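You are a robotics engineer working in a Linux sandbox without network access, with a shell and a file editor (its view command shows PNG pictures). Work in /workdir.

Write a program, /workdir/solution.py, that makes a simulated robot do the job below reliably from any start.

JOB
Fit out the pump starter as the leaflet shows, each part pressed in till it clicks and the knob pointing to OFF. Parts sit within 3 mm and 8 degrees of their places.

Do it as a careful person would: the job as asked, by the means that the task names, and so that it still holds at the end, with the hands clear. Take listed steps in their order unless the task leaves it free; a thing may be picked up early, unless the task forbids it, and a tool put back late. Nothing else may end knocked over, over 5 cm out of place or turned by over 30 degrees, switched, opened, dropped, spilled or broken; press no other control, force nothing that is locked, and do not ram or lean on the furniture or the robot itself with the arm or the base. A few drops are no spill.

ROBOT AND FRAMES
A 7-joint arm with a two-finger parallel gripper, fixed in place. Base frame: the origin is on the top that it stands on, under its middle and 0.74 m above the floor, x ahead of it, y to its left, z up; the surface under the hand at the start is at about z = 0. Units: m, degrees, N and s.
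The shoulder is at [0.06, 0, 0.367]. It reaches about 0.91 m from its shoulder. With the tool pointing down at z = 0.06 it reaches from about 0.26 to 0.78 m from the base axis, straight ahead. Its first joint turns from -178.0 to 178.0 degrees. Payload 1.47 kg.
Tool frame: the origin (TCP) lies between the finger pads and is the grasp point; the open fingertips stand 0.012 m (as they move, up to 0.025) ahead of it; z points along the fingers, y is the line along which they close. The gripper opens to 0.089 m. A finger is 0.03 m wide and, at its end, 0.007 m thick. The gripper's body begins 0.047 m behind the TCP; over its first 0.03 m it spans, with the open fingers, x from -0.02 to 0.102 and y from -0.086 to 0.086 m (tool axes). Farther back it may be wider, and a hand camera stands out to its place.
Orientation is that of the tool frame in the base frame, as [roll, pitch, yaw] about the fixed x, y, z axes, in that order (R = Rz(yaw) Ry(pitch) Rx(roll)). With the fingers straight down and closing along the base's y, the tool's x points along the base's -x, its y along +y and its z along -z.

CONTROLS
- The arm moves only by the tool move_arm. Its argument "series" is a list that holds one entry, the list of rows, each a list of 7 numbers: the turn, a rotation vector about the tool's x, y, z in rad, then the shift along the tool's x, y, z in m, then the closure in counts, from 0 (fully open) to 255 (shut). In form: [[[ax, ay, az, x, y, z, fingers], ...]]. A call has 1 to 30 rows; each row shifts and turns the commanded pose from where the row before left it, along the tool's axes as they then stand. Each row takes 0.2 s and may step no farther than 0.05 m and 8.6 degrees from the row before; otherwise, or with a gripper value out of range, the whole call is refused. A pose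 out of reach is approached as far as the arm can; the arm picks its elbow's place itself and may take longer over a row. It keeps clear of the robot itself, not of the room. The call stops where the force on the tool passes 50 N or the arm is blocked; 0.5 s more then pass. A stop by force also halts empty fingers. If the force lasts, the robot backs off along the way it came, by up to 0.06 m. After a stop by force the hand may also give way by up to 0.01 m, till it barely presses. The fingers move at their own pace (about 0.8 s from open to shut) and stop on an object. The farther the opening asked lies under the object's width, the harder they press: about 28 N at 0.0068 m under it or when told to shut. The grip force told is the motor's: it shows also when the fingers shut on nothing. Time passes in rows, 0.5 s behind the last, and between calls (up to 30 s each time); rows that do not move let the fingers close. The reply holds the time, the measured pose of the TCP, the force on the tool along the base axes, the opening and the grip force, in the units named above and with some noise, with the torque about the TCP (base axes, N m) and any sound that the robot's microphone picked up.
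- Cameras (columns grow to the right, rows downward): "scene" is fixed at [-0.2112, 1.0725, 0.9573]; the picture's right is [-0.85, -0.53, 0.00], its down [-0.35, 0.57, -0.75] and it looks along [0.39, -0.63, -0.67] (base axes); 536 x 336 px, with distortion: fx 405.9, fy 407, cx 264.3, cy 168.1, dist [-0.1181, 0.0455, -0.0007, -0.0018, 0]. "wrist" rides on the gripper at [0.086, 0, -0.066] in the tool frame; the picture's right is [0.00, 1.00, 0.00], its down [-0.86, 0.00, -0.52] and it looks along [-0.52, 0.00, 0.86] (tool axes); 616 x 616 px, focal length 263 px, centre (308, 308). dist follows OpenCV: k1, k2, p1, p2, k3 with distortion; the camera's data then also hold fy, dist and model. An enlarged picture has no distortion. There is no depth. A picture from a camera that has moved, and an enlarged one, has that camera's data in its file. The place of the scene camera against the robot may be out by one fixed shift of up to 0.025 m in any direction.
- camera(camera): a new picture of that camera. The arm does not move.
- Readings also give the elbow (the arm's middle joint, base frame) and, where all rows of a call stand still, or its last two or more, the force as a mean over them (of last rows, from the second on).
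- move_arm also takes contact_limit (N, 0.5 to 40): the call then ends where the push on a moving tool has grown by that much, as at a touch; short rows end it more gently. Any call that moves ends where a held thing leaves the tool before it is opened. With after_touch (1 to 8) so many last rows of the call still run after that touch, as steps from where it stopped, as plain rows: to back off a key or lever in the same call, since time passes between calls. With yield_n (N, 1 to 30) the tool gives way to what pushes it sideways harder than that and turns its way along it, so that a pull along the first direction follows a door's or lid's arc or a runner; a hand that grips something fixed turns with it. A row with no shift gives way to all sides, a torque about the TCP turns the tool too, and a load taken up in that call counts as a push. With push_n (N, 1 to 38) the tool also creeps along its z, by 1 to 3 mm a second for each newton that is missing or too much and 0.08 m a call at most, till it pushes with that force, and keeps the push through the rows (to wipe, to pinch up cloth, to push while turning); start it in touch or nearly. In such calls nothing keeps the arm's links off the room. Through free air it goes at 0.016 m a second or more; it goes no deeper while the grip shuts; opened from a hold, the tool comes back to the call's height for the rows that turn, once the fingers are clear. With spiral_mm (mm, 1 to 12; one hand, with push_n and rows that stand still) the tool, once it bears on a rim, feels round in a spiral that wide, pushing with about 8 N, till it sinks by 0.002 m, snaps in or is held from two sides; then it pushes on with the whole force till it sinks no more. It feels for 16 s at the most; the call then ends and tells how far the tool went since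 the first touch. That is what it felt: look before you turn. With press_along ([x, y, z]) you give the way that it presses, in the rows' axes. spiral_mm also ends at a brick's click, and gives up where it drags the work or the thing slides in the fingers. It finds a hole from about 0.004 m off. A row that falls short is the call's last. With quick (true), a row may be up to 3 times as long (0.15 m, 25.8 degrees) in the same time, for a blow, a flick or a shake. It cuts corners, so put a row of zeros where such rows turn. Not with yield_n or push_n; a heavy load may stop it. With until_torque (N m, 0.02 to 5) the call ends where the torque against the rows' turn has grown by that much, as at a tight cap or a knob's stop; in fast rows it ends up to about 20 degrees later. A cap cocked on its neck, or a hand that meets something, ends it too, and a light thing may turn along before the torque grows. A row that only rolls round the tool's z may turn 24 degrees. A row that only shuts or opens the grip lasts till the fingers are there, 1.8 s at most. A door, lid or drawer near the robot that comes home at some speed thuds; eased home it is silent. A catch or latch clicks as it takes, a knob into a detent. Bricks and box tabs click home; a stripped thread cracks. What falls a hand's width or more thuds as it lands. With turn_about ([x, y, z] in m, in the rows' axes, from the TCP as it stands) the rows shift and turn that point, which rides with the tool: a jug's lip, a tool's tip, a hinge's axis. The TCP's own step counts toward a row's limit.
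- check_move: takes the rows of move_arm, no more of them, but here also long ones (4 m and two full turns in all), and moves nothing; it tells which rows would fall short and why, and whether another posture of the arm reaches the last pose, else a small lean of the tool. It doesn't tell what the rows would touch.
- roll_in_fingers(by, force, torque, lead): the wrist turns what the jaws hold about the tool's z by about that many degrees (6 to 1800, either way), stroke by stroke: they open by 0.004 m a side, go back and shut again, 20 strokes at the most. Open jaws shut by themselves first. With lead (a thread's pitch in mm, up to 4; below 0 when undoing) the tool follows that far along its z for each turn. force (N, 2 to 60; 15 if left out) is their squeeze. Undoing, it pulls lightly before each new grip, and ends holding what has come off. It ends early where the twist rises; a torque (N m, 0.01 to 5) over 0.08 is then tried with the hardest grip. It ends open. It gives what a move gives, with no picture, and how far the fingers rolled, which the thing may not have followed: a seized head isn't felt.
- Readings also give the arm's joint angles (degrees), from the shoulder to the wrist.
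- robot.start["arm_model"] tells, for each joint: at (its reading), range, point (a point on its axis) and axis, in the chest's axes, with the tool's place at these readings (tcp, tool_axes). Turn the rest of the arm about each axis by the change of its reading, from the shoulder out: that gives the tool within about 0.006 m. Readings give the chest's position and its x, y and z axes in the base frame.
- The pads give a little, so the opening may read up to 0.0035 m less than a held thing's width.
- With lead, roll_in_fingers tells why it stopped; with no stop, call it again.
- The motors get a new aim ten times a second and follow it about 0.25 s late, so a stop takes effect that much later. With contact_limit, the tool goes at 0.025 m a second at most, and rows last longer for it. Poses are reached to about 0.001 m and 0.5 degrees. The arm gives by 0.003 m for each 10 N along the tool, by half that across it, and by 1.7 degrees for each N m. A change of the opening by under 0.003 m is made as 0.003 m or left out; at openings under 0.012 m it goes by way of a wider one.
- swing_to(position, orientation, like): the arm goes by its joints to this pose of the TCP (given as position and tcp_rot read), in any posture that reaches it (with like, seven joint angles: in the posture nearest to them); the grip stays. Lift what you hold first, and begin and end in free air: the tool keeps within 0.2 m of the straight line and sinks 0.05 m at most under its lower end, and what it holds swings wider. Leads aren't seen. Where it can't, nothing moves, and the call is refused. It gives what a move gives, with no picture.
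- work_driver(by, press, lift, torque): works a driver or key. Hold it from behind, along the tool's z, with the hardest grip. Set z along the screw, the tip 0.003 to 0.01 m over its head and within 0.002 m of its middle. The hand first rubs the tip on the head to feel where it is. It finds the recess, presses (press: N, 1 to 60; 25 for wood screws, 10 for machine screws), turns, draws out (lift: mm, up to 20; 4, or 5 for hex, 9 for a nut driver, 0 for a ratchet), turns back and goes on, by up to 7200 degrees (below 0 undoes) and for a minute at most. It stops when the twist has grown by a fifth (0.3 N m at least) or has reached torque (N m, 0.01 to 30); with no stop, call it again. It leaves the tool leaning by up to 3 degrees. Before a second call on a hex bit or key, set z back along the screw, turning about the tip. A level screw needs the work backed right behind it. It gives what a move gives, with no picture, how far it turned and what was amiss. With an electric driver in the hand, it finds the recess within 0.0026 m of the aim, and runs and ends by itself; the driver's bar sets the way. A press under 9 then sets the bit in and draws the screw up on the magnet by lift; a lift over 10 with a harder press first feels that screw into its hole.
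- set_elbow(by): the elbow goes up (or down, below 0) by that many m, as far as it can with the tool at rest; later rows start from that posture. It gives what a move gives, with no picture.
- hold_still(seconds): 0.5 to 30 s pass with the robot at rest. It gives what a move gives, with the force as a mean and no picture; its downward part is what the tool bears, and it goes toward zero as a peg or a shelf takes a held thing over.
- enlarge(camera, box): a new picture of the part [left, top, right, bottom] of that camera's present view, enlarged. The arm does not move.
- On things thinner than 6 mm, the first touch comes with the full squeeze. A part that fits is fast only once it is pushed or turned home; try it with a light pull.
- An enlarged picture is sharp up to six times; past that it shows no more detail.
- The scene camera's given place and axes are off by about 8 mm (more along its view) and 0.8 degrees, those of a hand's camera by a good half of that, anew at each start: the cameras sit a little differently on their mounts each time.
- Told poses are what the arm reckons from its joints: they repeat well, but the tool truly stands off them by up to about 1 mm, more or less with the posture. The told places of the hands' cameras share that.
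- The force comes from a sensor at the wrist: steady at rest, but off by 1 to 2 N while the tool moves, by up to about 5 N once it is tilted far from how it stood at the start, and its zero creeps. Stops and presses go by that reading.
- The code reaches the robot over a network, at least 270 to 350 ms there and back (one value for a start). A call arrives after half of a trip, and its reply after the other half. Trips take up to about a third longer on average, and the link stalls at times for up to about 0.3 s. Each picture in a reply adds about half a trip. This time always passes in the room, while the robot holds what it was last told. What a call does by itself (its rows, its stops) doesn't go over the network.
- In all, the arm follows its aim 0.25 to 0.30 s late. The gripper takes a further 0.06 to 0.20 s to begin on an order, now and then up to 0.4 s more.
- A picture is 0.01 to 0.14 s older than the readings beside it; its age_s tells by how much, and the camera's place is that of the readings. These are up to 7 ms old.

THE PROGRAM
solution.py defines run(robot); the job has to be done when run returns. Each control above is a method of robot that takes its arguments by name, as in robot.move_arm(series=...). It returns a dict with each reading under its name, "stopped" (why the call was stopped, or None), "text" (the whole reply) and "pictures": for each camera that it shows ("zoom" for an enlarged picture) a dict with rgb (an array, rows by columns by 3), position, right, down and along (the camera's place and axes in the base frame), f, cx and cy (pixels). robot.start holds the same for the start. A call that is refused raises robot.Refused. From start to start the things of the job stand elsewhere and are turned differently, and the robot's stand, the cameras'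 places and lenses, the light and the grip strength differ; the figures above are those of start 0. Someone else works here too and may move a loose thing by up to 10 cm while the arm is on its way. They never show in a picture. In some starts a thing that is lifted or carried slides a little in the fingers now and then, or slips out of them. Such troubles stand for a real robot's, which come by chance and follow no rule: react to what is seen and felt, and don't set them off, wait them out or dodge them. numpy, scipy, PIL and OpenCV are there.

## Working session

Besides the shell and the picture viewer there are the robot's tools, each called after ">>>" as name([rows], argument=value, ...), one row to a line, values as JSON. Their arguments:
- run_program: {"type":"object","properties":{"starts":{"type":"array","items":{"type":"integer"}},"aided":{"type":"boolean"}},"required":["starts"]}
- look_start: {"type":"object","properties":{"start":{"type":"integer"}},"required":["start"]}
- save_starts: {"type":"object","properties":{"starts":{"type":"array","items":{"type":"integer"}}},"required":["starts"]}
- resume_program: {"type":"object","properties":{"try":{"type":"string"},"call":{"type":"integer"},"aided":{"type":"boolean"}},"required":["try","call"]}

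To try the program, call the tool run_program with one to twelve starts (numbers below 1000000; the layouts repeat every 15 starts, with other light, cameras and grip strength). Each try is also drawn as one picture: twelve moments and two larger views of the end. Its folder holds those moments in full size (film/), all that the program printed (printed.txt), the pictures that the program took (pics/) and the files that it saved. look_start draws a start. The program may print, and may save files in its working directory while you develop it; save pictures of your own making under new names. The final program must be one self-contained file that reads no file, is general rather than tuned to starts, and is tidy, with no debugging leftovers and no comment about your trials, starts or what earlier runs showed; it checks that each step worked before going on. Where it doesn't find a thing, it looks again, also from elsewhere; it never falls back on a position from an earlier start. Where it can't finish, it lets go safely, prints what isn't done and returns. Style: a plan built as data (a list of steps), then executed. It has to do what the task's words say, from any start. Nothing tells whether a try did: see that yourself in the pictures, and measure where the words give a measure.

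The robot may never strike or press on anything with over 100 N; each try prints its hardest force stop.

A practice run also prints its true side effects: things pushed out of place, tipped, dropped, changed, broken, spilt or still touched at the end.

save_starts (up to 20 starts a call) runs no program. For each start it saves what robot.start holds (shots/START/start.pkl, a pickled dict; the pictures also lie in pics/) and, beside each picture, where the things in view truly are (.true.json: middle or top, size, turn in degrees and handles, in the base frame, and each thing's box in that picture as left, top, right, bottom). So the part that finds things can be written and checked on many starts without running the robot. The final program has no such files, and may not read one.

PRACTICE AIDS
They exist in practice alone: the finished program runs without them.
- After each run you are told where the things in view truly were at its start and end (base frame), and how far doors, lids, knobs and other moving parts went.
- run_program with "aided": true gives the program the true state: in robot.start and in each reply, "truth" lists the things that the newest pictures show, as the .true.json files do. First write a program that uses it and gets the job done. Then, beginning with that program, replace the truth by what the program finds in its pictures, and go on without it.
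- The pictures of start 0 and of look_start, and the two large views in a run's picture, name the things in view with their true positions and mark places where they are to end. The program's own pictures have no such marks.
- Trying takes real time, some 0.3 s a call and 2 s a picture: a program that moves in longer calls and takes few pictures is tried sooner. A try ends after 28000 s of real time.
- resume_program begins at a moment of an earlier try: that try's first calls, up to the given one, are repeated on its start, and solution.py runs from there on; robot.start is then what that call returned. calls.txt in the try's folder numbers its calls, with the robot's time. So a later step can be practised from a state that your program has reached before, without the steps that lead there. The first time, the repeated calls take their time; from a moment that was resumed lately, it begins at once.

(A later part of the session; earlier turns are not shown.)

View /workdir/runs/041_start202/film.png

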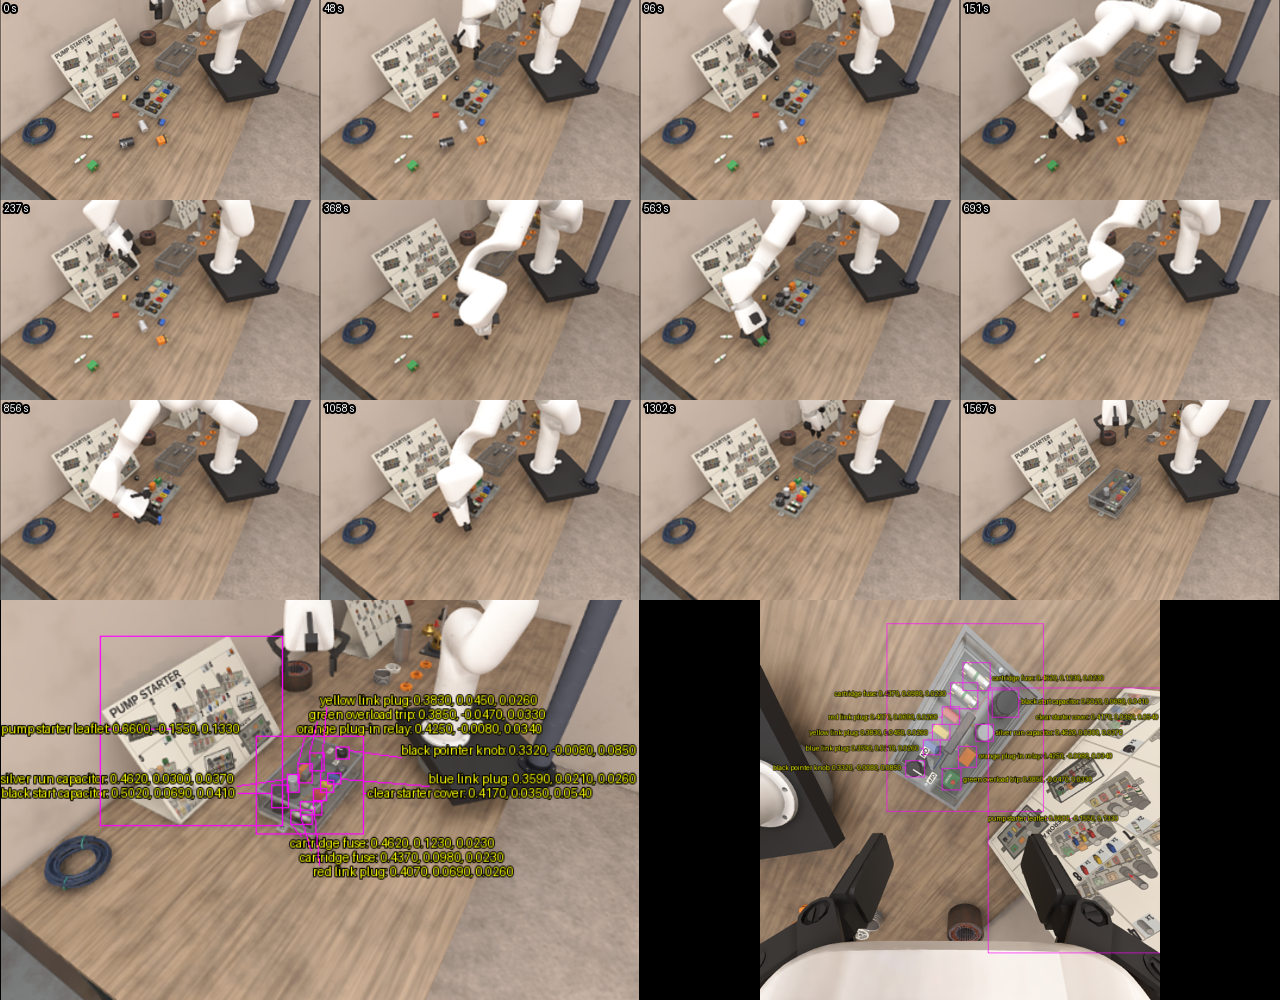

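View /tmp/a.png

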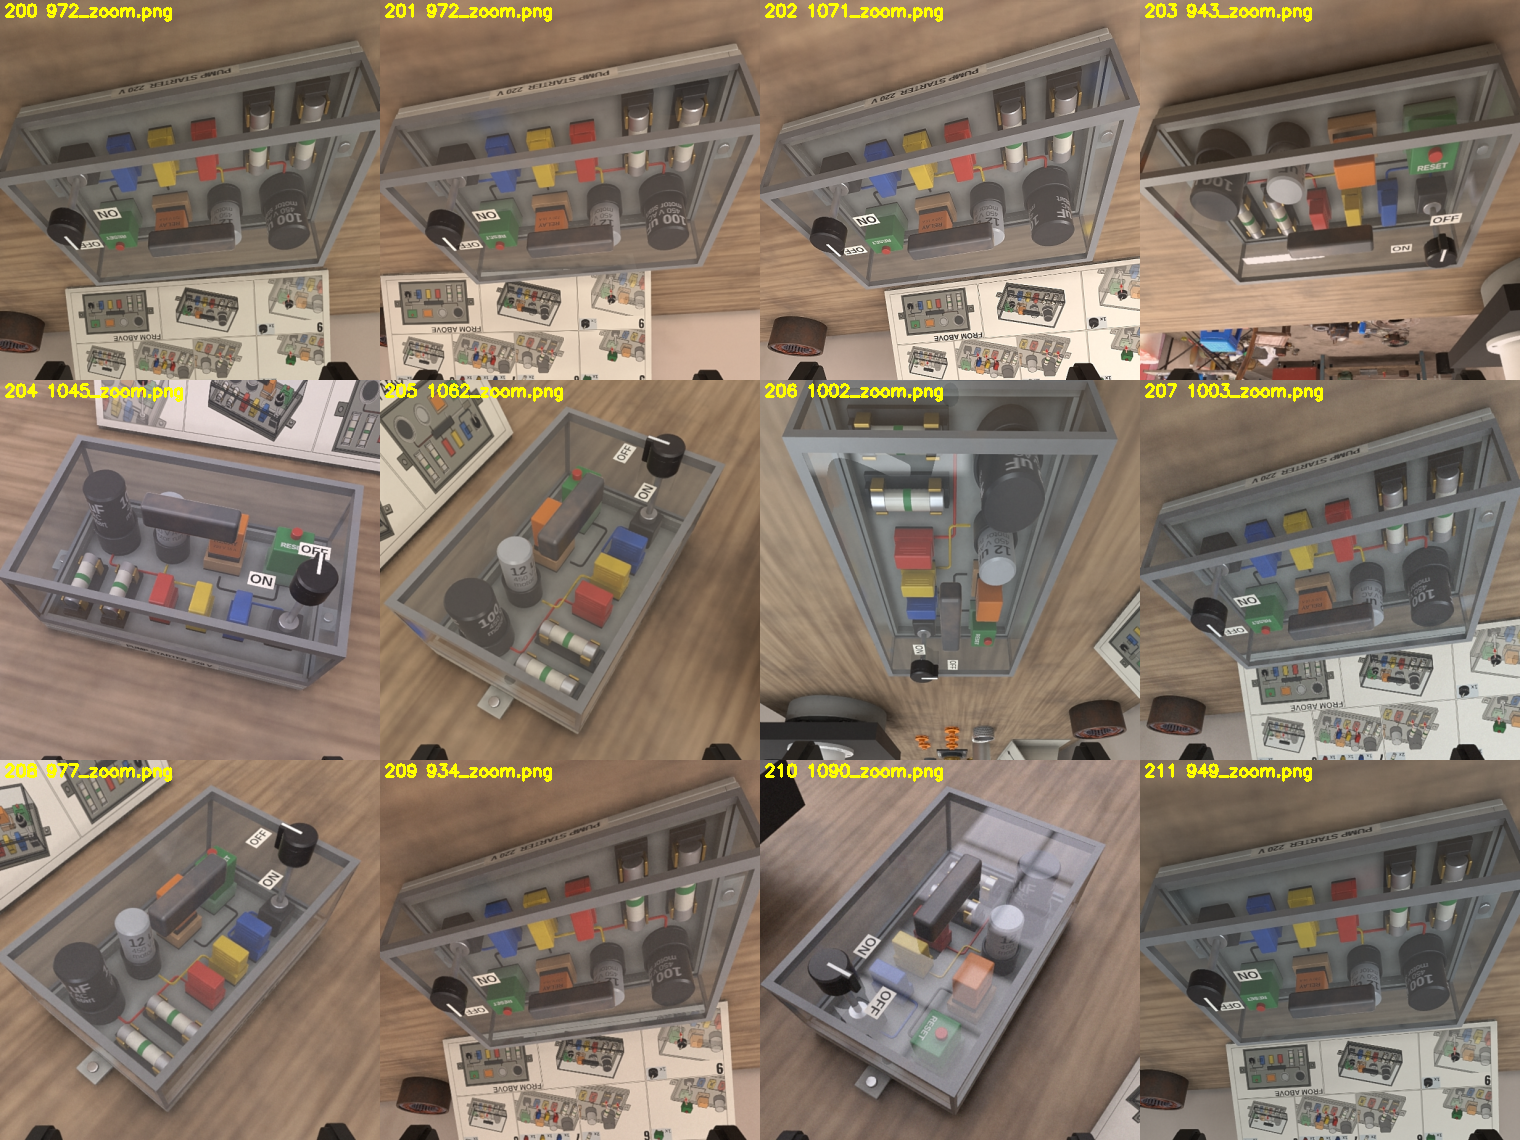

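>>> run_program(starts=[212,213,214,5012,5013,5014,70005,70011,70015,424243,777779,987654])

```text
start 212: the program ran to its end; ended at 1274 s after 876 calls; force stops 0; side effects: none; picture: runs/042_start212/film.png
truly, at the start (base frame, m): black start capacitor middle [0.679, 0.447, 0.018], turned 29.0 degrees; silver run capacitor middle [0.389, 0.3, 0.014], turned 100.0 degrees; orange plug-in relay middle [0.694, 0.266, 0.011], turned 156.0 degrees; green overload trip middle [0.571, 0.316, 0.013], turned -140.0 degrees; cartridge fuse middle [0.387, 0.17, 0.007], turned -75.0 degrees; cartridge fuse middle [0.741, 0.379, 0.007], turned 54.0 degrees; red link plug middle [0.685, 0.142, 0.007], turned -170.0 degrees; yellow link plug middle [0.838, 0.15, 0.007], turned -29.0 degrees; blue link plug middle [0.492, 0.253, 0.007], turned -176.0 degrees; clear starter cover middle [0.329, -0.105, 0.04], turned -123.0 degrees; black pointer knob middle [0.307, 0.175, 0.008], turned -145.0 degrees; pump starter leaflet middle [0.679, -0.124, 0.133], turned -136.0 degrees
truly, at the end (base frame, m): black start capacitor middle [0.573, 0.14, 0.041], turned 136.0 degrees; silver run capacitor middle [0.533, 0.1, 0.037], turned 74.0 degrees; orange plug-in relay middle [0.495, 0.063, 0.034], turned 45.0 degrees; green overload trip middle [0.456, 0.023, 0.033], turned -135.0 degrees; cartridge fuse middle [0.532, 0.195, 0.023], turned -135.0 degrees; cartridge fuse middle [0.507, 0.169, 0.023], turned 45.0 degrees; red link plug middle [0.478, 0.14, 0.026], turned 45.0 degrees; yellow link plug middle [0.454, 0.116, 0.026], turned -135.0 degrees; blue link plug middle [0.43, 0.092, 0.026], turned 45.0 degrees; clear starter cover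 middle [0.488, 0.106, 0.054], turned -135.0 degrees; black pointer knob middle [0.403, 0.063, 0.085], turned -135.0 degrees; pump starter leaflet middle [0.679, -0.124, 0.133], turned -136.0 degrees
Every part is pressed home and the knob points to OFF.

start 213: the program ran to its end; ended at 1401 s after 945 calls; force stops 0; side effects: none; picture: runs/042_start213/film.png
truly, at the start (base frame, m): black start capacitor middle [0.014, -0.194, 0.018], turned 55.0 degrees; silver run capacitor middle [0.154, -0.193, 0.014], turned -104.0 degrees; orange plug-in relay middle [0.32, -0.141, 0.011], turned 136.0 degrees; green overload trip middle [0.495, -0.229, 0.013], turned -148.0 degrees; cartridge fuse middle [0.223, -0.371, 0.007], turned -69.0 degrees; cartridge fuse middle [0.168, 0.091, 0.007], turned 74.0 degrees; red link plug middle [0.276, -0.309, 0.007], turned 6.0 degrees; yellow link plug middle [0.257, -0.128, 0.007], turned 114.0 degrees; blue link plug middle [0.293, 0.083, 0.007], turned -48.0 degrees; clear starter cover middle [0.553, -0.542, 0.04], turned -19.0 degrees; black pointer knob middle [0.582, -0.308, 0.008], turned 148.0 degrees; pump starter leaflet middle [0.608, -0.081, 0.133], turned -47.0 degrees
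truly, at the end (base frame, m): black start capacitor middle [0.355, -0.205, 0.04], turned -11.0 degrees; silver run capacitor middle [0.395, -0.244, 0.037], turned 81.0 degrees; orange plug-in relay middle [0.432, -0.282, 0.034], turned 135.0 degrees; green overload trip middle [0.472, -0.322, 0.033], turned -45.0 degrees; cartridge fuse middle [0.301, -0.245, 0.023], turned -45.0 degrees; cartridge fuse middle [0.326, -0.27, 0.023], turned -45.0 degrees; red link plug middle [0.355, -0.3, 0.026], turned -45.0 degrees; yellow link plug middle [0.379, -0.324, 0.026], turned -45.0 degrees; blue link plug middle [0.403, -0.348, 0.026], turned 135.0 degrees; clear starter cover middle [0.389, -0.29, 0.054], turned -45.0 degrees; black pointer knob middle [0.433, -0.375, 0.085], turned -45.0 degrees; pump starter leaflet middle [0.608, -0.081, 0.133], turned -47.0 degrees
fit the cover: the fingers did not close on it
fit the knob, pointing to OFF: it has turned too far in the fingers
Every part is pressed home and the knob points to OFF.

start 214: the program ran to its end; ended at 1294 s after 871 calls; force stops 0; side effects: none; picture: runs/042_start214/film.png
truly, at the start (base frame, m): black start capacitor middle [0.283, 0.085, 0.018], turned 101.0 degrees; silver run capacitor middle [0.386, -0.011, 0.014], turned 174.0 degrees; orange plug-in relay middle [0.366, 0.34, 0.011], turned -128.0 degrees; green overload trip middle [0.287, 0.248, 0.013], turned 56.0 degrees; cartridge fuse middle [0.486, -0.218, 0.007], turned -96.0 degrees; cartridge fuse middle [0.204, -0.018, 0.007], turned -28.0 degrees; red link plug middle [0.413, 0.124, 0.007], turned 143.0 degrees; yellow link plug middle [0.391, 0.181, 0.007], turned 124.0 degrees; blue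 link plug middle [0.23, 0.138, 0.007], turned -81.0 degrees; clear starter cover middle [0.806, -0.252, 0.04], turned -55.0 degrees; black pointer knob middle [0.509, -0.328, 0.008], turned 175.0 degrees; drop cable coil middle [0.438, 0.467, 0.011], turned -25.0 degrees
truly, at the end (base frame, m): black start capacitor middle [0.496, 0.007, 0.04], turned -45.0 degrees; silver run capacitor middle [0.536, -0.032, 0.037], turned -104.0 degrees; orange plug-in relay middle [0.573, -0.07, 0.034], turned -45.0 degrees; green overload trip middle [0.613, -0.109, 0.033], turned -46.0 degrees; cartridge fuse middle [0.442, -0.033, 0.023], turned -45.0 degrees; cartridge fuse middle [0.468, -0.058, 0.023], turned -45.0 degrees; red link plug middle [0.496, -0.087, 0.026], turned 135.0 degrees; yellow link plug middle [0.52, -0.112, 0.026], turned 135.0 degrees; blue link plug middle [0.545, -0.136, 0.026], turned -45.0 degrees; clear starter cover middle [0.53, -0.078, 0.054], turned -45.0 degrees; black pointer knob middle [0.574, -0.163, 0.085], turned -45.0 degrees; pump starter leaflet middle [0.675, 0.139, 0.133], turned -42.0 degrees
fit the blue link plug: the arm stopped on its way (the held thing left the tool; the commanded pose is now the measured one)
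Every part is pressed home and the knob points to OFF.

start 5012: the program ran to its end; ended at 1307 s after 884 calls; force stops 0; side effects: none; picture: runs/042_start5012/film.png
truly, at the start (base frame, m): black start capacitor middle [0.679, 0.447, 0.018], turned 29.0 degrees; silver run capacitor middle [0.389, 0.3, 0.014], turned 100.0 degrees; orange plug-in relay middle [0.694, 0.266, 0.011], turned 156.0 degrees; green overload trip middle [0.571, 0.316, 0.013], turned -140.0 degrees; cartridge fuse middle [0.387, 0.17, 0.007], turned -75.0 degrees; cartridge fuse middle [0.741, 0.379, 0.007], turned 54.0 degrees; red link plug middle [0.685, 0.142, 0.007], turned -170.0 degrees; yellow link plug middle [0.838, 0.15, 0.007], turned -29.0 degrees; blue link plug middle [0.492, 0.253, 0.007], turned -176.0 degrees; clear starter cover middle [0.329, -0.105, 0.04], turned -123.0 degrees; black pointer knob middle [0.307, 0.175, 0.008], turned -145.0 degrees
truly, at the end (base frame, m): black start capacitor middle [0.572, 0.14, 0.04], turned 135.0 degrees; silver run capacitor middle [0.533, 0.101, 0.037], turned 75.0 degrees; orange plug-in relay middle [0.495, 0.063, 0.034], turned 45.0 degrees; green overload trip middle [0.456, 0.023, 0.033], turned -135.0 degrees; cartridge fuse middle [0.533, 0.194, 0.023], turned -135.0 degrees; cartridge fuse middle [0.507, 0.169, 0.023], turned 45.0 degrees; red link plug middle [0.478, 0.14, 0.026], turned 46.0 degrees; yellow link plug middle [0.454, 0.116, 0.026], turned 45.0 degrees; blue link plug middle [0.43, 0.092, 0.026], turned 45.0 degrees; clear starter cover middle [0.488, 0.106, 0.054], turned -135.0 degrees; black pointer knob middle [0.403, 0.063, 0.085], turned -135.0 degrees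; pump starter leaflet middle [0.679, -0.124, 0.133], turned -136.0 degrees
fit the relay: it is not where it was
fit the relay: the arm stopped on its way (the held thing left the tool; the commanded pose is now the measured one)
fit the red link plug: it has slipped out of the fingers
Every part is pressed home and the knob points to OFF.

start 5013: the program ran to its end; ended at 1322 s after 914 calls; force stops 0; side effects: none; picture: runs/042_start5013/film.png
truly, at the start (base frame, m): black start capacitor middle [0.014, -0.194, 0.018], turned 55.0 degrees; silver run capacitor middle [0.154, -0.193, 0.014], turned -104.0 degrees; orange plug-in relay middle [0.32, -0.141, 0.011], turned 136.0 degrees; green overload trip middle [0.495, -0.229, 0.013], turned -148.0 degrees; cartridge fuse middle [0.223, -0.371, 0.007], turned -69.0 degrees; cartridge fuse middle [0.168, 0.091, 0.007], turned 74.0 degrees; red link plug middle [0.276, -0.309, 0.007], turned 6.0 degrees; yellow link plug middle [0.257, -0.128, 0.007], turned 114.0 degrees; blue link plug middle [0.293, 0.083, 0.007], turned -48.0 degrees; clear starter cover middle [0.553, -0.542, 0.04], turned -19.0 degrees; black pointer knob middle [0.582, -0.308, 0.008], turned 148.0 degrees
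truly, at the end (base frame, m): black start capacitor middle [0.355, -0.205, 0.04], turned 23.0 degrees; silver run capacitor middle [0.395, -0.244, 0.037], turned 101.0 degrees; orange plug-in relay middle [0.432, -0.282, 0.034], turned 135.0 degrees; green overload trip middle [0.472, -0.322, 0.033], turned -44.0 degrees; cartridge fuse middle [0.301, -0.245, 0.023], turned -45.0 degrees; cartridge fuse middle [0.326, -0.27, 0.023], turned -45.0 degrees; red link plug middle [0.355, -0.3, 0.026], turned -45.0 degrees; yellow link plug middle [0.379, -0.324, 0.026], turned -45.0 degrees; blue link plug middle [0.403, -0.348, 0.026], turned 135.0 degrees; clear starter cover middle [0.389, -0.29, 0.054], turned -45.0 degrees; black pointer knob middle [0.433, -0.375, 0.085], turned -44.0 degrees; pump starter leaflet middle [0.608, -0.081, 0.133], turned -47.0 degrees
Every part is pressed home and the knob points to OFF.

start 5014: the program ran to its end; ended at 1187 s after 820 calls; force stops 0; side effects: none; picture: runs/042_start5014/film.png
truly, at the start (base frame, m): black start capacitor middle [0.283, 0.085, 0.018], turned 101.0 degrees; silver run capacitor middle [0.386, -0.011, 0.014], turned 174.0 degrees; orange plug-in relay middle [0.366, 0.34, 0.011], turned -128.0 degrees; green overload trip middle [0.287, 0.248, 0.013], turned 56.0 degrees; cartridge fuse middle [0.486, -0.218, 0.007], turned -96.0 degrees; cartridge fuse middle [0.204, -0.018, 0.007], turned -28.0 degrees; red link plug middle [0.413, 0.124, 0.007], turned 143.0 degrees; yellow link plug middle [0.391, 0.181, 0.007], turned 124.0 degrees; blue link plug middle [0.23, 0.138, 0.007], turned -81.0 degrees; clear starter cover middle [0.806, -0.252, 0.04],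 turned -55.0 degrees; black pointer knob middle [0.509, -0.328, 0.008], turned 175.0 degrees; pump starter leaflet middle [0.675, 0.139, 0.133], turned -42.0 degrees
truly, at the end (base frame, m): black start capacitor middle [0.496, 0.007, 0.04], turned -45.0 degrees; silver run capacitor middle [0.536, -0.032, 0.037], turned -106.0 degrees; orange plug-in relay middle [0.573, -0.07, 0.034], turned -45.0 degrees; green overload trip middle [0.613, -0.109, 0.033], turned -45.0 degrees; cartridge fuse middle [0.442, -0.033, 0.023], turned -45.0 degrees; cartridge fuse middle [0.468, -0.058, 0.023], turned -45.0 degrees; red link plug middle [0.496, -0.087, 0.026], turned 135.0 degrees; yellow link plug middle [0.52, -0.112, 0.026], turned 135.0 degrees; blue link plug middle [0.545, -0.136, 0.026], turned -45.0 degrees; clear starter cover middle [0.53, -0.078, 0.054], turned -45.0 degrees; black pointer knob middle [0.574, -0.163, 0.085], turned -45.0 degrees; pump starter leaflet middle [0.675, 0.139, 0.133], turned -42.0 degrees
Every part is pressed home and the knob points to OFF.

start 70005: the program ran to its end; ended at 1472 s after 970 calls; force stops 0; side effects: none; picture: runs/042_start70005/film.png
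truly, at the start (base frame, m): black start capacitor middle [0.414, 0.443, 0.018], turned -111.0 degrees; silver run capacitor middle [0.419, 0.186, 0.014], turned 164.0 degrees; orange plug-in relay middle [0.18, 0.513, 0.011], turned -44.0 degrees; green overload trip middle [0.333, 0.397, 0.013], turned 174.0 degrees; cartridge fuse middle [0.191, 0.274, 0.007], turned 46.0 degrees; cartridge fuse middle [0.261, 0.551, 0.007], turned 90.0 degrees; red link plug middle [0.173, 0.188, 0.007], turned 10.0 degrees; yellow link plug middle [0.369, 0.314, 0.007], turned 57.0 degrees; blue link plug middle [0.581, 0.457, 0.007], turned -101.0 degrees; clear starter cover middle [0.243, -0.089, 0.04], turned -104.0 degrees; black pointer knob middle [0.378, -0.003, 0.008], turned 13.0 degrees; pump starter leaflet middle [0.596, 0.12, 0.133], turned -99.0 degrees; wound spare stator middle [0.65, -0.27, 0.029], turned -70.0 degrees
truly, at the end (base frame, m): black start capacitor middle [0.356, 0.254, 0.04], turned 105.0 degrees; silver run capacitor middle [0.356, 0.198, 0.037], turned 100.0 degrees; orange plug-in relay middle [0.356, 0.145, 0.034], turned -90.0 degrees; green overload trip middle [0.356, 0.089, 0.033], turned -90.0 degrees; cartridge fuse middle [0.29, 0.264, 0.023], turned 90.0 degrees; cartridge fuse middle [0.29, 0.228, 0.024], turned 90.0 degrees; red link plug middle [0.289, 0.187, 0.026], turned -90.0 degrees; yellow link plug middle [0.289, 0.153, 0.026], turned -91.0 degrees; blue link plug middle [0.289, 0.119, 0.026], turned 90.0 degrees; clear starter cover middle [0.32, 0.17, 0.054], turned -90.0 degrees; black pointer knob middle [0.291, 0.079, 0.085], turned -89.0 degrees; pump starter leaflet middle [0.596, 0.12, 0.133], turned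 -99.0 degrees
Every part is pressed home and the knob points to OFF.

start 70011: the program ran to its end; ended at 1581 s after 1041 calls; force stops 1, the hardest at 50 N; side effects: none; picture: runs/042_start70011/film.png
truly, at the start (base frame, m): black start capacitor middle [0.468, -0.172, 0.018], turned 103.0 degrees; silver run capacitor middle [0.491, 0.017, 0.014], turned -149.0 degrees; orange plug-in relay middle [0.691, -0.35, 0.011], turned 57.0 degrees; green overload trip middle [0.498, -0.071, 0.013], turned 42.0 degrees; cartridge fuse middle [0.675, -0.111, 0.007], turned 146.0 degrees; cartridge fuse middle [0.259, -0.369, 0.007], turned 119.0 degrees; red link plug middle [0.797, -0.196, 0.007], turned 156.0 degrees; yellow link plug middle [0.608, -0.172, 0.007], turned -64.0 degrees; blue link plug middle [0.315, -0.175, 0.007], turned 170.0 degrees; clear starter cover middle [0.034, -0.262, 0.04], turned 171.0 degrees; black pointer knob middle [0.429, -0.387, 0.008], turned 162.0 degrees; pump starter leaflet middle [0.238, -0.536, 0.133], turned 175.0 degrees
truly, at the end (base frame, m): black start capacitor middle [0.454, -0.306, 0.04], turned 37.0 degrees; silver run capacitor middle [0.398, -0.306, 0.037], turned 90.0 degrees; orange plug-in relay middle [0.345, -0.306, 0.034], turned 0.0 degrees; green overload trip middle [0.289, -0.306, 0.033], turned 180.0 degrees; cartridge fuse middle [0.428, -0.24, 0.023], turned 180.0 degrees; cartridge fuse middle [0.464, -0.239, 0.023], turned 180.0 degrees; red link plug middle [0.387, -0.239, 0.026], turned 180.0 degrees; yellow link plug middle [0.353, -0.239, 0.026], turned 180.0 degrees; blue link plug middle [0.319, -0.239, 0.026], turned 0.0 degrees; clear starter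 cover middle [0.37, -0.27, 0.054], turned -180.0 degrees; black pointer knob middle [0.279, -0.241, 0.085], turned 180.0 degrees; pump starter leaflet middle [0.238, -0.536, 0.133], turned 175.0 degrees
fit the first fuse: the fingers met something
Every part is pressed home and the knob points to OFF.

start 70015: the program ran to its end; ended at 1470 s after 945 calls; force stops 0; side effects: none; picture: runs/042_start70015/film.png
truly, at the start (base frame, m): black start capacitor middle [0.198, 0.468, 0.018], turned 65.0 degrees; silver run capacitor middle [0.444, 0.097, 0.014], turned 68.0 degrees; orange plug-in relay middle [0.354, 0.393, 0.011], turned -84.0 degrees; green overload trip middle [0.324, 0.635, 0.013], turned -1.0 degrees; cartridge fuse middle [0.228, 0.06, 0.007], turned -163.0 degrees; cartridge fuse middle [0.221, 0.583, 0.007], turned 101.0 degrees; red link plug middle [0.186, 0.183, 0.007], turned 27.0 degrees; yellow link plug middle [0.392, 0.491, 0.007], turned -163.0 degrees; blue link plug middle [0.427, 0.283, 0.007], turned -98.0 degrees; clear starter cover middle [0.239, -0.14, 0.04], turned -106.0 degrees; black pointer knob middle [0.442, -0.061, 0.008], turned -108.0 degrees; pump starter leaflet middle [0.596, 0.214, 0.133], turned -90.0 degrees
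truly, at the end (base frame, m): black start capacitor middle [0.356, 0.254, 0.04], turned -60.0 degrees; silver run capacitor middle [0.356, 0.198, 0.037], turned -90.0 degrees; orange plug-in relay middle [0.356, 0.145, 0.034], turned -90.0 degrees; green overload trip middle [0.356, 0.089, 0.033], turned -90.0 degrees; cartridge fuse middle [0.289, 0.264, 0.023], turned -90.0 degrees; cartridge fuse middle [0.29, 0.228, 0.023], turned 90.0 degrees; red link plug middle [0.289, 0.187, 0.026], turned -90.0 degrees; yellow link plug middle [0.289, 0.153, 0.026], turned 90.0 degrees; blue link plug middle [0.289, 0.119, 0.026], turned -89.0 degrees; clear starter cover middle [0.32, 0.17, 0.054], turned -90.0 degrees; black pointer knob middle [0.291, 0.079, 0.085], turned -90.0 degrees; pump starter leaflet middle [0.596, 0.214, 0.133], turned -90.0 degrees
Every part is pressed home and the knob points to OFF.

start 424243: the program ran to its end; ended at 1391 s after 901 calls; force stops 0; side effects: none; picture: runs/042_start424243/film.png
truly, at the start (base frame, m): black start capacitor middle [0.604, -0.313, 0.018], turned -32.0 degrees; silver run capacitor middle [0.541, -0.399, 0.014], turned -156.0 degrees; orange plug-in relay middle [0.64, -0.476, 0.011], turned 146.0 degrees; green overload trip middle [0.449, -0.358, 0.013], turned -144.0 degrees; cartridge fuse middle [0.525, -0.297, 0.007], turned -90.0 degrees; cartridge fuse middle [0.401, -0.2, 0.007], turned 33.0 degrees; red link plug middle [0.722, -0.406, 0.007], turned 50.0 degrees; yellow link plug middle [0.642, -0.116, 0.007], turned -1.0 degrees; blue link plug middle [0.303, -0.136, 0.007], turned 68.0 degrees; clear starter cover middle [-0.037, -0.399, 0.04], turned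 -171.0 degrees; black pointer knob middle [0.232, -0.44, 0.008], turned -98.0 degrees
truly, at the end (base frame, m): black start capacitor middle [0.354, -0.356, 0.04], turned -135.0 degrees; silver run capacitor middle [0.298, -0.356, 0.037], turned 0.0 degrees; orange plug-in relay middle [0.245, -0.356, 0.034], turned 180.0 degrees; green overload trip middle [0.189, -0.356, 0.033], turned 180.0 degrees; cartridge fuse middle [0.328, -0.289, 0.023], turned -180.0 degrees; cartridge fuse middle [0.364, -0.289, 0.023], turned 0.0 degrees; red link plug middle [0.287, -0.289, 0.026], turned 0.0 degrees; yellow link plug middle [0.253, -0.289, 0.026], turned 180.0 degrees; blue link plug middle [0.219, -0.289, 0.026], turned 0.0 degrees; clear starter cover middle [0.27, -0.32, 0.054], turned -180.0 degrees; black pointer knob middle [0.179, -0.291, 0.085], turned -180.0 degrees; pump starter leaflet middle [0.268, -0.621, 0.133], turned -179.0 degrees
Every part is pressed home and the knob points to OFF.

start 777779: the program ran to its end; ended at 1391 s after 952 calls; force stops 0; side effects: none; picture: runs/042_start777779/film.png
truly, at the start (base frame, m): black start capacitor middle [0.622, 0.321, 0.018], turned -152.0 degrees; silver run capacitor middle [0.544, 0.182, 0.014], turned 73.0 degrees; orange plug-in relay middle [0.854, 0.085, 0.011], turned 108.0 degrees; green overload trip middle [0.461, 0.268, 0.013], turned 110.0 degrees; cartridge fuse middle [0.317, 0.093, 0.007], turned 118.0 degrees; cartridge fuse middle [0.713, 0.29, 0.007], turned 132.0 degrees; red link plug middle [0.383, 0.32, 0.007], turned -114.0 degrees; yellow link plug middle [0.654, 0.174, 0.007], turned -49.0 degrees; blue link plug middle [0.72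, 0.181, 0.007], turned 49.0 degrees; clear starter cover middle [0.268, -0.166, 0.04], turned -154.0 degrees; black pointer knob middle [0.373, 0.062, 0.008], turned -169.0 degrees
truly, at the end (base frame, m): black start capacitor middle [0.573, 0.069, 0.04], turned 45.0 degrees; silver run capacitor middle [0.533, 0.03, 0.037], turned 85.0 degrees; orange plug-in relay middle [0.496, -0.008, 0.034], turned 45.0 degrees; green overload trip middle [0.456, -0.047, 0.033], turned -135.0 degrees; cartridge fuse middle [0.533, 0.123, 0.023], turned 45.0 degrees; cartridge fuse middle [0.507, 0.098, 0.023], turned 45.0 degrees; red link plug middle [0.478, 0.069, 0.026], turned 44.0 degrees; yellow link plug middle [0.454, 0.045, 0.026], turned 45.0 degrees; blue link plug middle [0.43, 0.021, 0.026], turned 45.0 degrees; clear starter cover middle [0.488, 0.035, 0.054], turned -135.0 degrees; black pointer knob middle [0.403, -0.008, 0.085], turned -135.0 degrees; pump starter leaflet middle [0.629, -0.171, 0.133], turned -136.0 degrees
fit the red link plug: it is not where it was
fit the red link plug: it has shifted in the fingers
Every part is pressed home and the knob points to OFF.

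start 987654: the program ran to its end; ended at 1309 s after 916 calls; force stops 0; side effects: none; picture: runs/042_start987654/film.png
truly, at the start (base frame, m): black start capacitor middle [0.691, -0.096, 0.018], turned -154.0 degrees; silver run capacitor middle [0.373, -0.094, 0.014], turned 18.0 degrees; orange plug-in relay middle [0.277, 0.112, 0.011], turned -170.0 degrees; green overload trip middle [0.408, 0.2, 0.013], turned 77.0 degrees; cartridge fuse middle [0.555, 0.129, 0.007], turned -146.0 degrees; cartridge fuse middle [0.192, 0.244, 0.007], turned 171.0 degrees; red link plug middle [0.341, 0.078, 0.007], turned 24.0 degrees; yellow link plug middle [0.276, -0.093, 0.007], turned -32.0 degrees; blue link plug middle [0.384, -0.178, 0.007], turned -171.0 degrees; clear starter cover middle [0.69, -0.365, 0.04], turned -10.0 degrees; black pointer knob middle [0.547, -0.242, 0.008], turned 140.0 degrees; pump starter leaflet middle [0.767, 0.108, 0.133], turned -44.0 degrees
truly, at the end (base frame, m): black start capacitor middle [0.496, 0.007, 0.04], turned -112.0 degrees; silver run capacitor middle [0.536, -0.032, 0.037], turned -45.0 degrees; orange plug-in relay middle [0.573, -0.07, 0.034], turned 135.0 degrees; green overload trip middle [0.613, -0.109, 0.033], turned -46.0 degrees; cartridge fuse middle [0.442, -0.033, 0.023], turned 135.0 degrees; cartridge fuse middle [0.468, -0.058, 0.023], turned 135.0 degrees; red link plug middle [0.496, -0.087, 0.026], turned -46.0 degrees; yellow link plug middle [0.52, -0.112, 0.026], turned -46.0 degrees; blue link plug middle [0.545, -0.136, 0.026], turned -45.0 degrees; clear starter cover middle [0.53, -0.078, 0.054], turned -45.0 degrees; black pointer knob middle [0.574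, -0.163, 0.085], turned -45.0 degrees; pump starter leaflet middle [0.767, 0.108, 0.133], turned -44.0 degrees
Every part is pressed home and the knob points to OFF.
```

```bash
cd /workdir; md5sum solution.py dev/clean_041.py; python3 - <<'EOF'
import cv2,glob,numpy as np,re
for s in (213,70011):
    print(s,open(f'/workdir/runs/042_start{s}/printed.txt').read())
    L=open(f'/workdir/runs/042_start{s}/calls.txt').read().split('\n')
    print([l for l in L if len(l.split())>4][:10])
    print(len(glob.glob(f'/workdir/runs/042_start{s}/pics/*.png')))
n=0;slip=set();drops=0
for p in sorted(glob.glob('/workdir/runs/04[12]_*/printed.txt')):
    t=open(p).read();k=len(re.findall('slipped out|left the tool',t));drops+=k
    if k: slip.add(p.split('/')[-2])
    print(p.split('/')[-2],k,len(re.findall('turned too far|shifted in',t)),len(re.findall('not where it was',t)),end=' | ')
print('\n',len(slip),drops)
EOF
ls runs/042_start70011/pics | grep png | sort -n | tr '\n' ' ' | cut -c1-1500
```

```text
9d23815e3c4759b461a0e8324076749c  solution.py
9d23815e3c4759b461a0e8324076749c  dev/clean_041.py
213 fit the cover: the fingers did not close on it
fit the knob, pointing to OFF: it has turned too far in the fingers
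Every part is pressed home and the knob points to OFF.

[]
209
70011 fit the first fuse: the fingers met something
Every part is pressed home and the knob points to OFF.

[]
194
041_start200 0 0 1 | 041_start201 0 0 1 | 041_start202 4 1 0 | 041_start203 0 1 0 | 041_start204 0 0 0 | 041_start205 0 0 0 | 041_start206 1 0 0 | 041_start207 1 0 0 | 041_start208 0 0 0 | 041_start209 0 0 1 | 041_start210 0 0 1 | 041_start211 1 0 0 | 042_start212 0 0 0 | 042_start213 0 1 0 | 042_start214 1 0 0 | 042_start424243 0 0 0 | 042_start5012 2 0 1 | 042_start5013 0 0 0 | 042_start5014 0 0 0 | 042_start70005 0 0 0 | 042_start70011 0 0 0 | 042_start70015 0 0 0 | 042_start777779 0 1 1 | 042_start987654 0 0 0 | 
 6 10
000_scene.png 000_wrist.png 002_wrist.png 006_zoom.png 009_zoom.png 013_zoom.png 018_zoom.png 023_zoom.png 028_zoom.png 032_zoom.png 036_zoom.png 040_wrist.png 042_wrist.png 043_zoom.png 044_zoom.png 045_zoom.png 047_zoom.png 048_zoom.png 049_zoom.png 050_zoom.png 053_wrist.png 055_wrist.png 058_wrist.png 059_zoom.png 060_zoom.png 061_zoom.png 062_zoom.png 067_zoom.png 078_zoom.png 090_zoom.png 094_wrist.png 095_zoom.png 099_zoom.png 104_zoom.png 108_zoom.png 126_zoom.png 131_zoom.png 138_zoom.png 150_zoom.png 154_zoom.png 159_zoom.png 162_zoom.png 163_zoom.png 188_zoom.png 198_zoom.png 207_zoom.png 217_zoom.png 221_wrist.png 222_zoom.png 226_zoom.png 231_zoom.png 237_zoom.png 247_zoom.png 251_zoom.png 257_zoom.png 260_zoom.png 261_zoom.png 277_zoom.png 282_zoom.png 291_zoom.png 301_zoom.png 305_wrist.png 306_zoom.png 311_zoom.png 315_zoom.png 318_zoom.png 329_zoom.png 333_zoom.png 342_zoom.png 354_zoom.png 359_zoom.png 364_zoom.png 367_zoom.png 368_zoom.png 384_zoom.png 389_zoom.png 398_zoom.png 407_zoom.png 410_wrist.png 411_zoom.png 417_zoom.png 421_zoom.png 427_zoom.png 438_zoom.png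 442_zoom.png 447_zoom.png 450_zoom.png 451_zoom.png 467_zoom.png 476_zoom.png 485_zoom.png 494_zoom.png 496_wrist.png 497_zoom.png 500_zoom.png 507_wrist.png 508_zoom.png 514_zoom.png 518_zoom.png 523_zoom.png 526_zoom.png 527_zoom.png 533_zoom.png 535_zoom.png 536_zoom.png 554_zoom.png 563_zoom.png 571_zoom.png 580_zoom.png 583_wrist.png 584_zoom.png 590_zoom.png 594_zoom.png 599_zoom.png 602
```

```bash
cd /workdir; python3 - <<'EOF'
import cv2,glob,numpy as np
def tile(s,n):
    f=glob.glob(f'/workdir/runs/042_start{s}/pics/{n:03d}_*.png')[0]
    im=cv2.resize(cv2.imread(f),(370,370),interpolation=cv2.INTER_AREA);cv2.putText(im,f'{s} {n}',(4,16),0,0.55,(0,255,255),2);return im
ims=[tile(70011,n) for n in (496,497,500,507,508,514,518,523)]
cv2.imwrite('/tmp/a.png',np.vstack([np.hstack(ims[k:k+4]) for k in (0,4)]))
EOF
sed -n 455,480p runs/042_start70011/calls.txt | tr '\n' ';'; echo; ls runs/042_start213/pics | grep png | sort -n | tail -52 | tr '\n' ' '
```

```text
455 697.2 s enlarge;456 699.1 s move_arm;457 701.1 s swing_to;458 703.0 s swing_to;459 704.9 s swing_to;460 706.7 s swing_to;461 707.1 s enlarge;462 708.3 s move_arm;463 711.4 s move_arm;464 712.8 s move_arm;465 713.2 s enlarge;466 716.2 s move_arm;467 717.7 s swing_to;468 719.3 s swing_to;469 720.5 s swing_to;470 720.8 s enlarge;471 722.0 s move_arm;472 723.9 s move_arm;473 724.3 s enlarge;474 724.8 s enlarge;475 726.1 s move_arm;476 727.1 s move_arm;477 728.2 s move_arm;478 729.3 s move_arm;479 729.6 s enlarge;480 731.2 s move_arm;
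776_zoom.png 779_wrist.png 780_zoom.png 784_zoom.png 789_zoom.png 795_zoom.png 805_zoom.png 809_zoom.png 812_zoom.png 815_zoom.png 816_zoom.png 831_zoom.png 835_zoom.png 839_zoom.png 843_zoom.png 845_wrist.png 846_zoom.png 848_wrist.png 849_zoom.png 852_zoom.png 859_wrist.png 860_zoom.png 862_wrist.png 863_zoom.png 866_zoom.png 871_zoom.png 875_zoom.png 883_zoom.png 887_zoom.png 892_zoom.png 895_zoom.png 896_zoom.png 910_zoom.png 915_zoom.png 919_zoom.png 923_zoom.png 925_wrist.png 926_zoom.png 930_zoom.png 934_zoom.png 942_zoom.png 953_wrist.png 954_zoom.png 957_zoom.png 961_zoom.png 965_zoom.png 968_zoom.png 969_zoom.png 995_zoom.png 1000_zoom.png 1004_zoom.png 1008_zoom.png 
```

View /tmp/a.png

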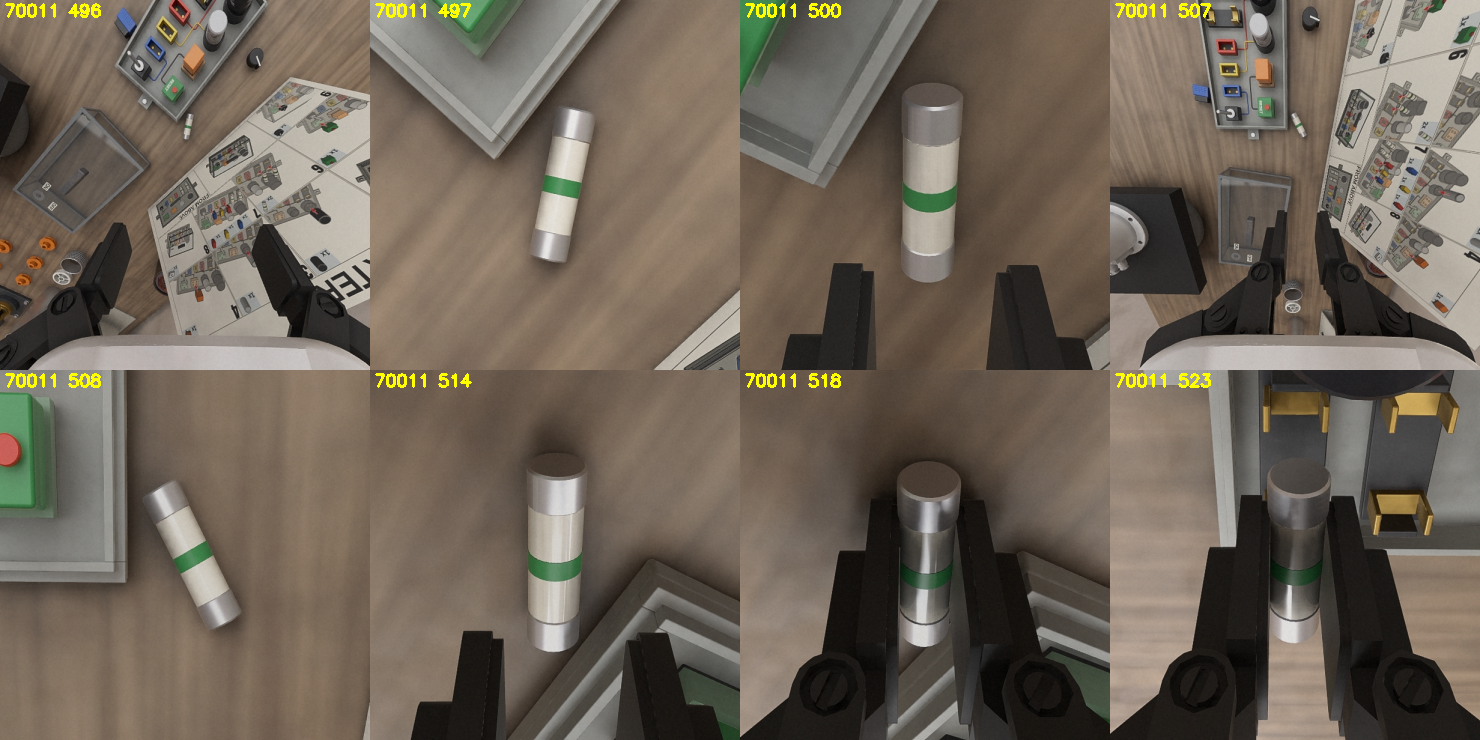

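```bash
cd /workdir; python3 - <<'EOF'
import cv2,glob,numpy as np
def tile(s,n):
    f=glob.glob(f'/workdir/runs/042_start{s}/pics/{n:03d}_*.png')[0]
    im=cv2.resize(cv2.imread(f),(370,370),interpolation=cv2.INTER_AREA);cv2.putText(im,f'{s} {n}',(4,16),0,0.55,(0,255,255),2);return im
ims=[tile(213,n) for n in (848,849,852,859,860,862,863,866)]
cv2.imwrite('/tmp/a.png',np.vstack([np.hstack(ims[k:k+4]) for k in (0,4)]))
EOF
```

```text
(no output)
```

View /tmp/a.png

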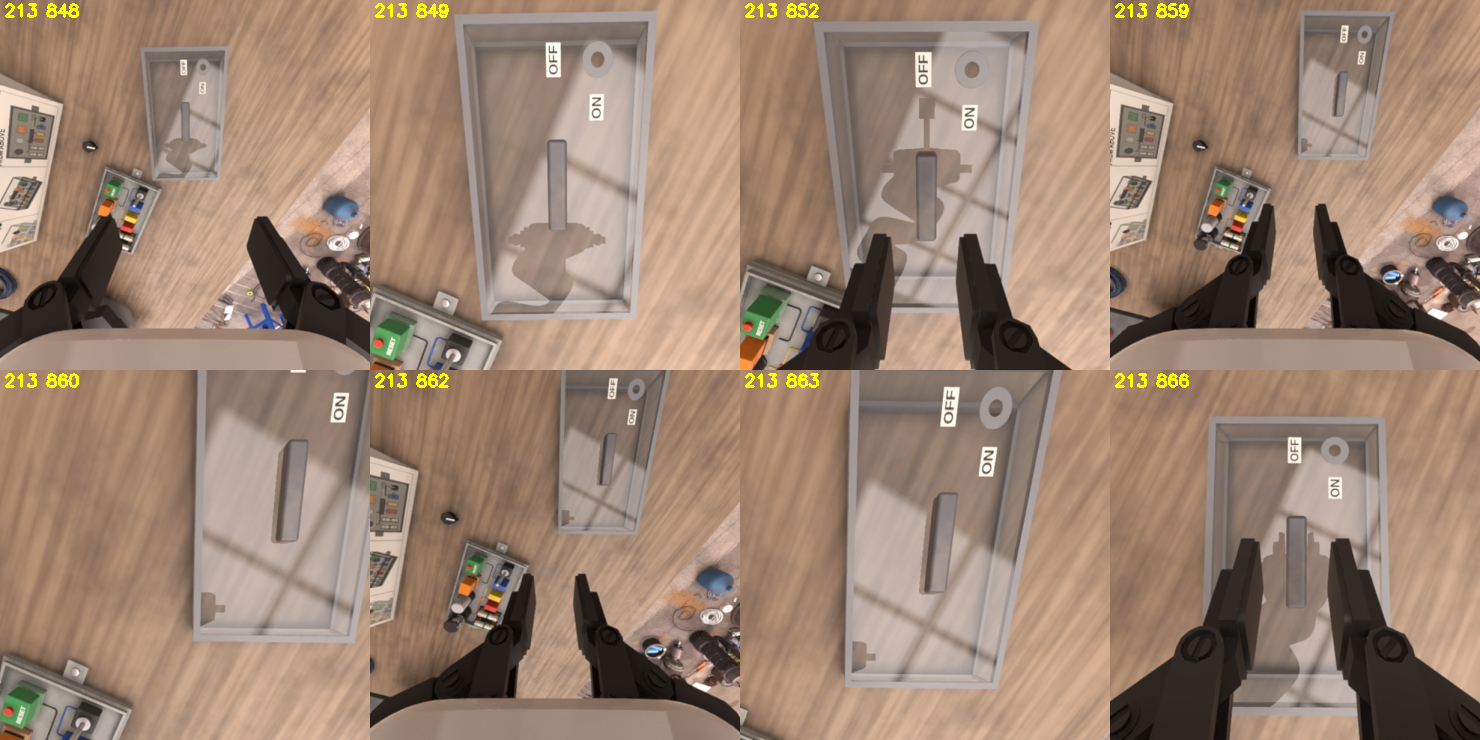

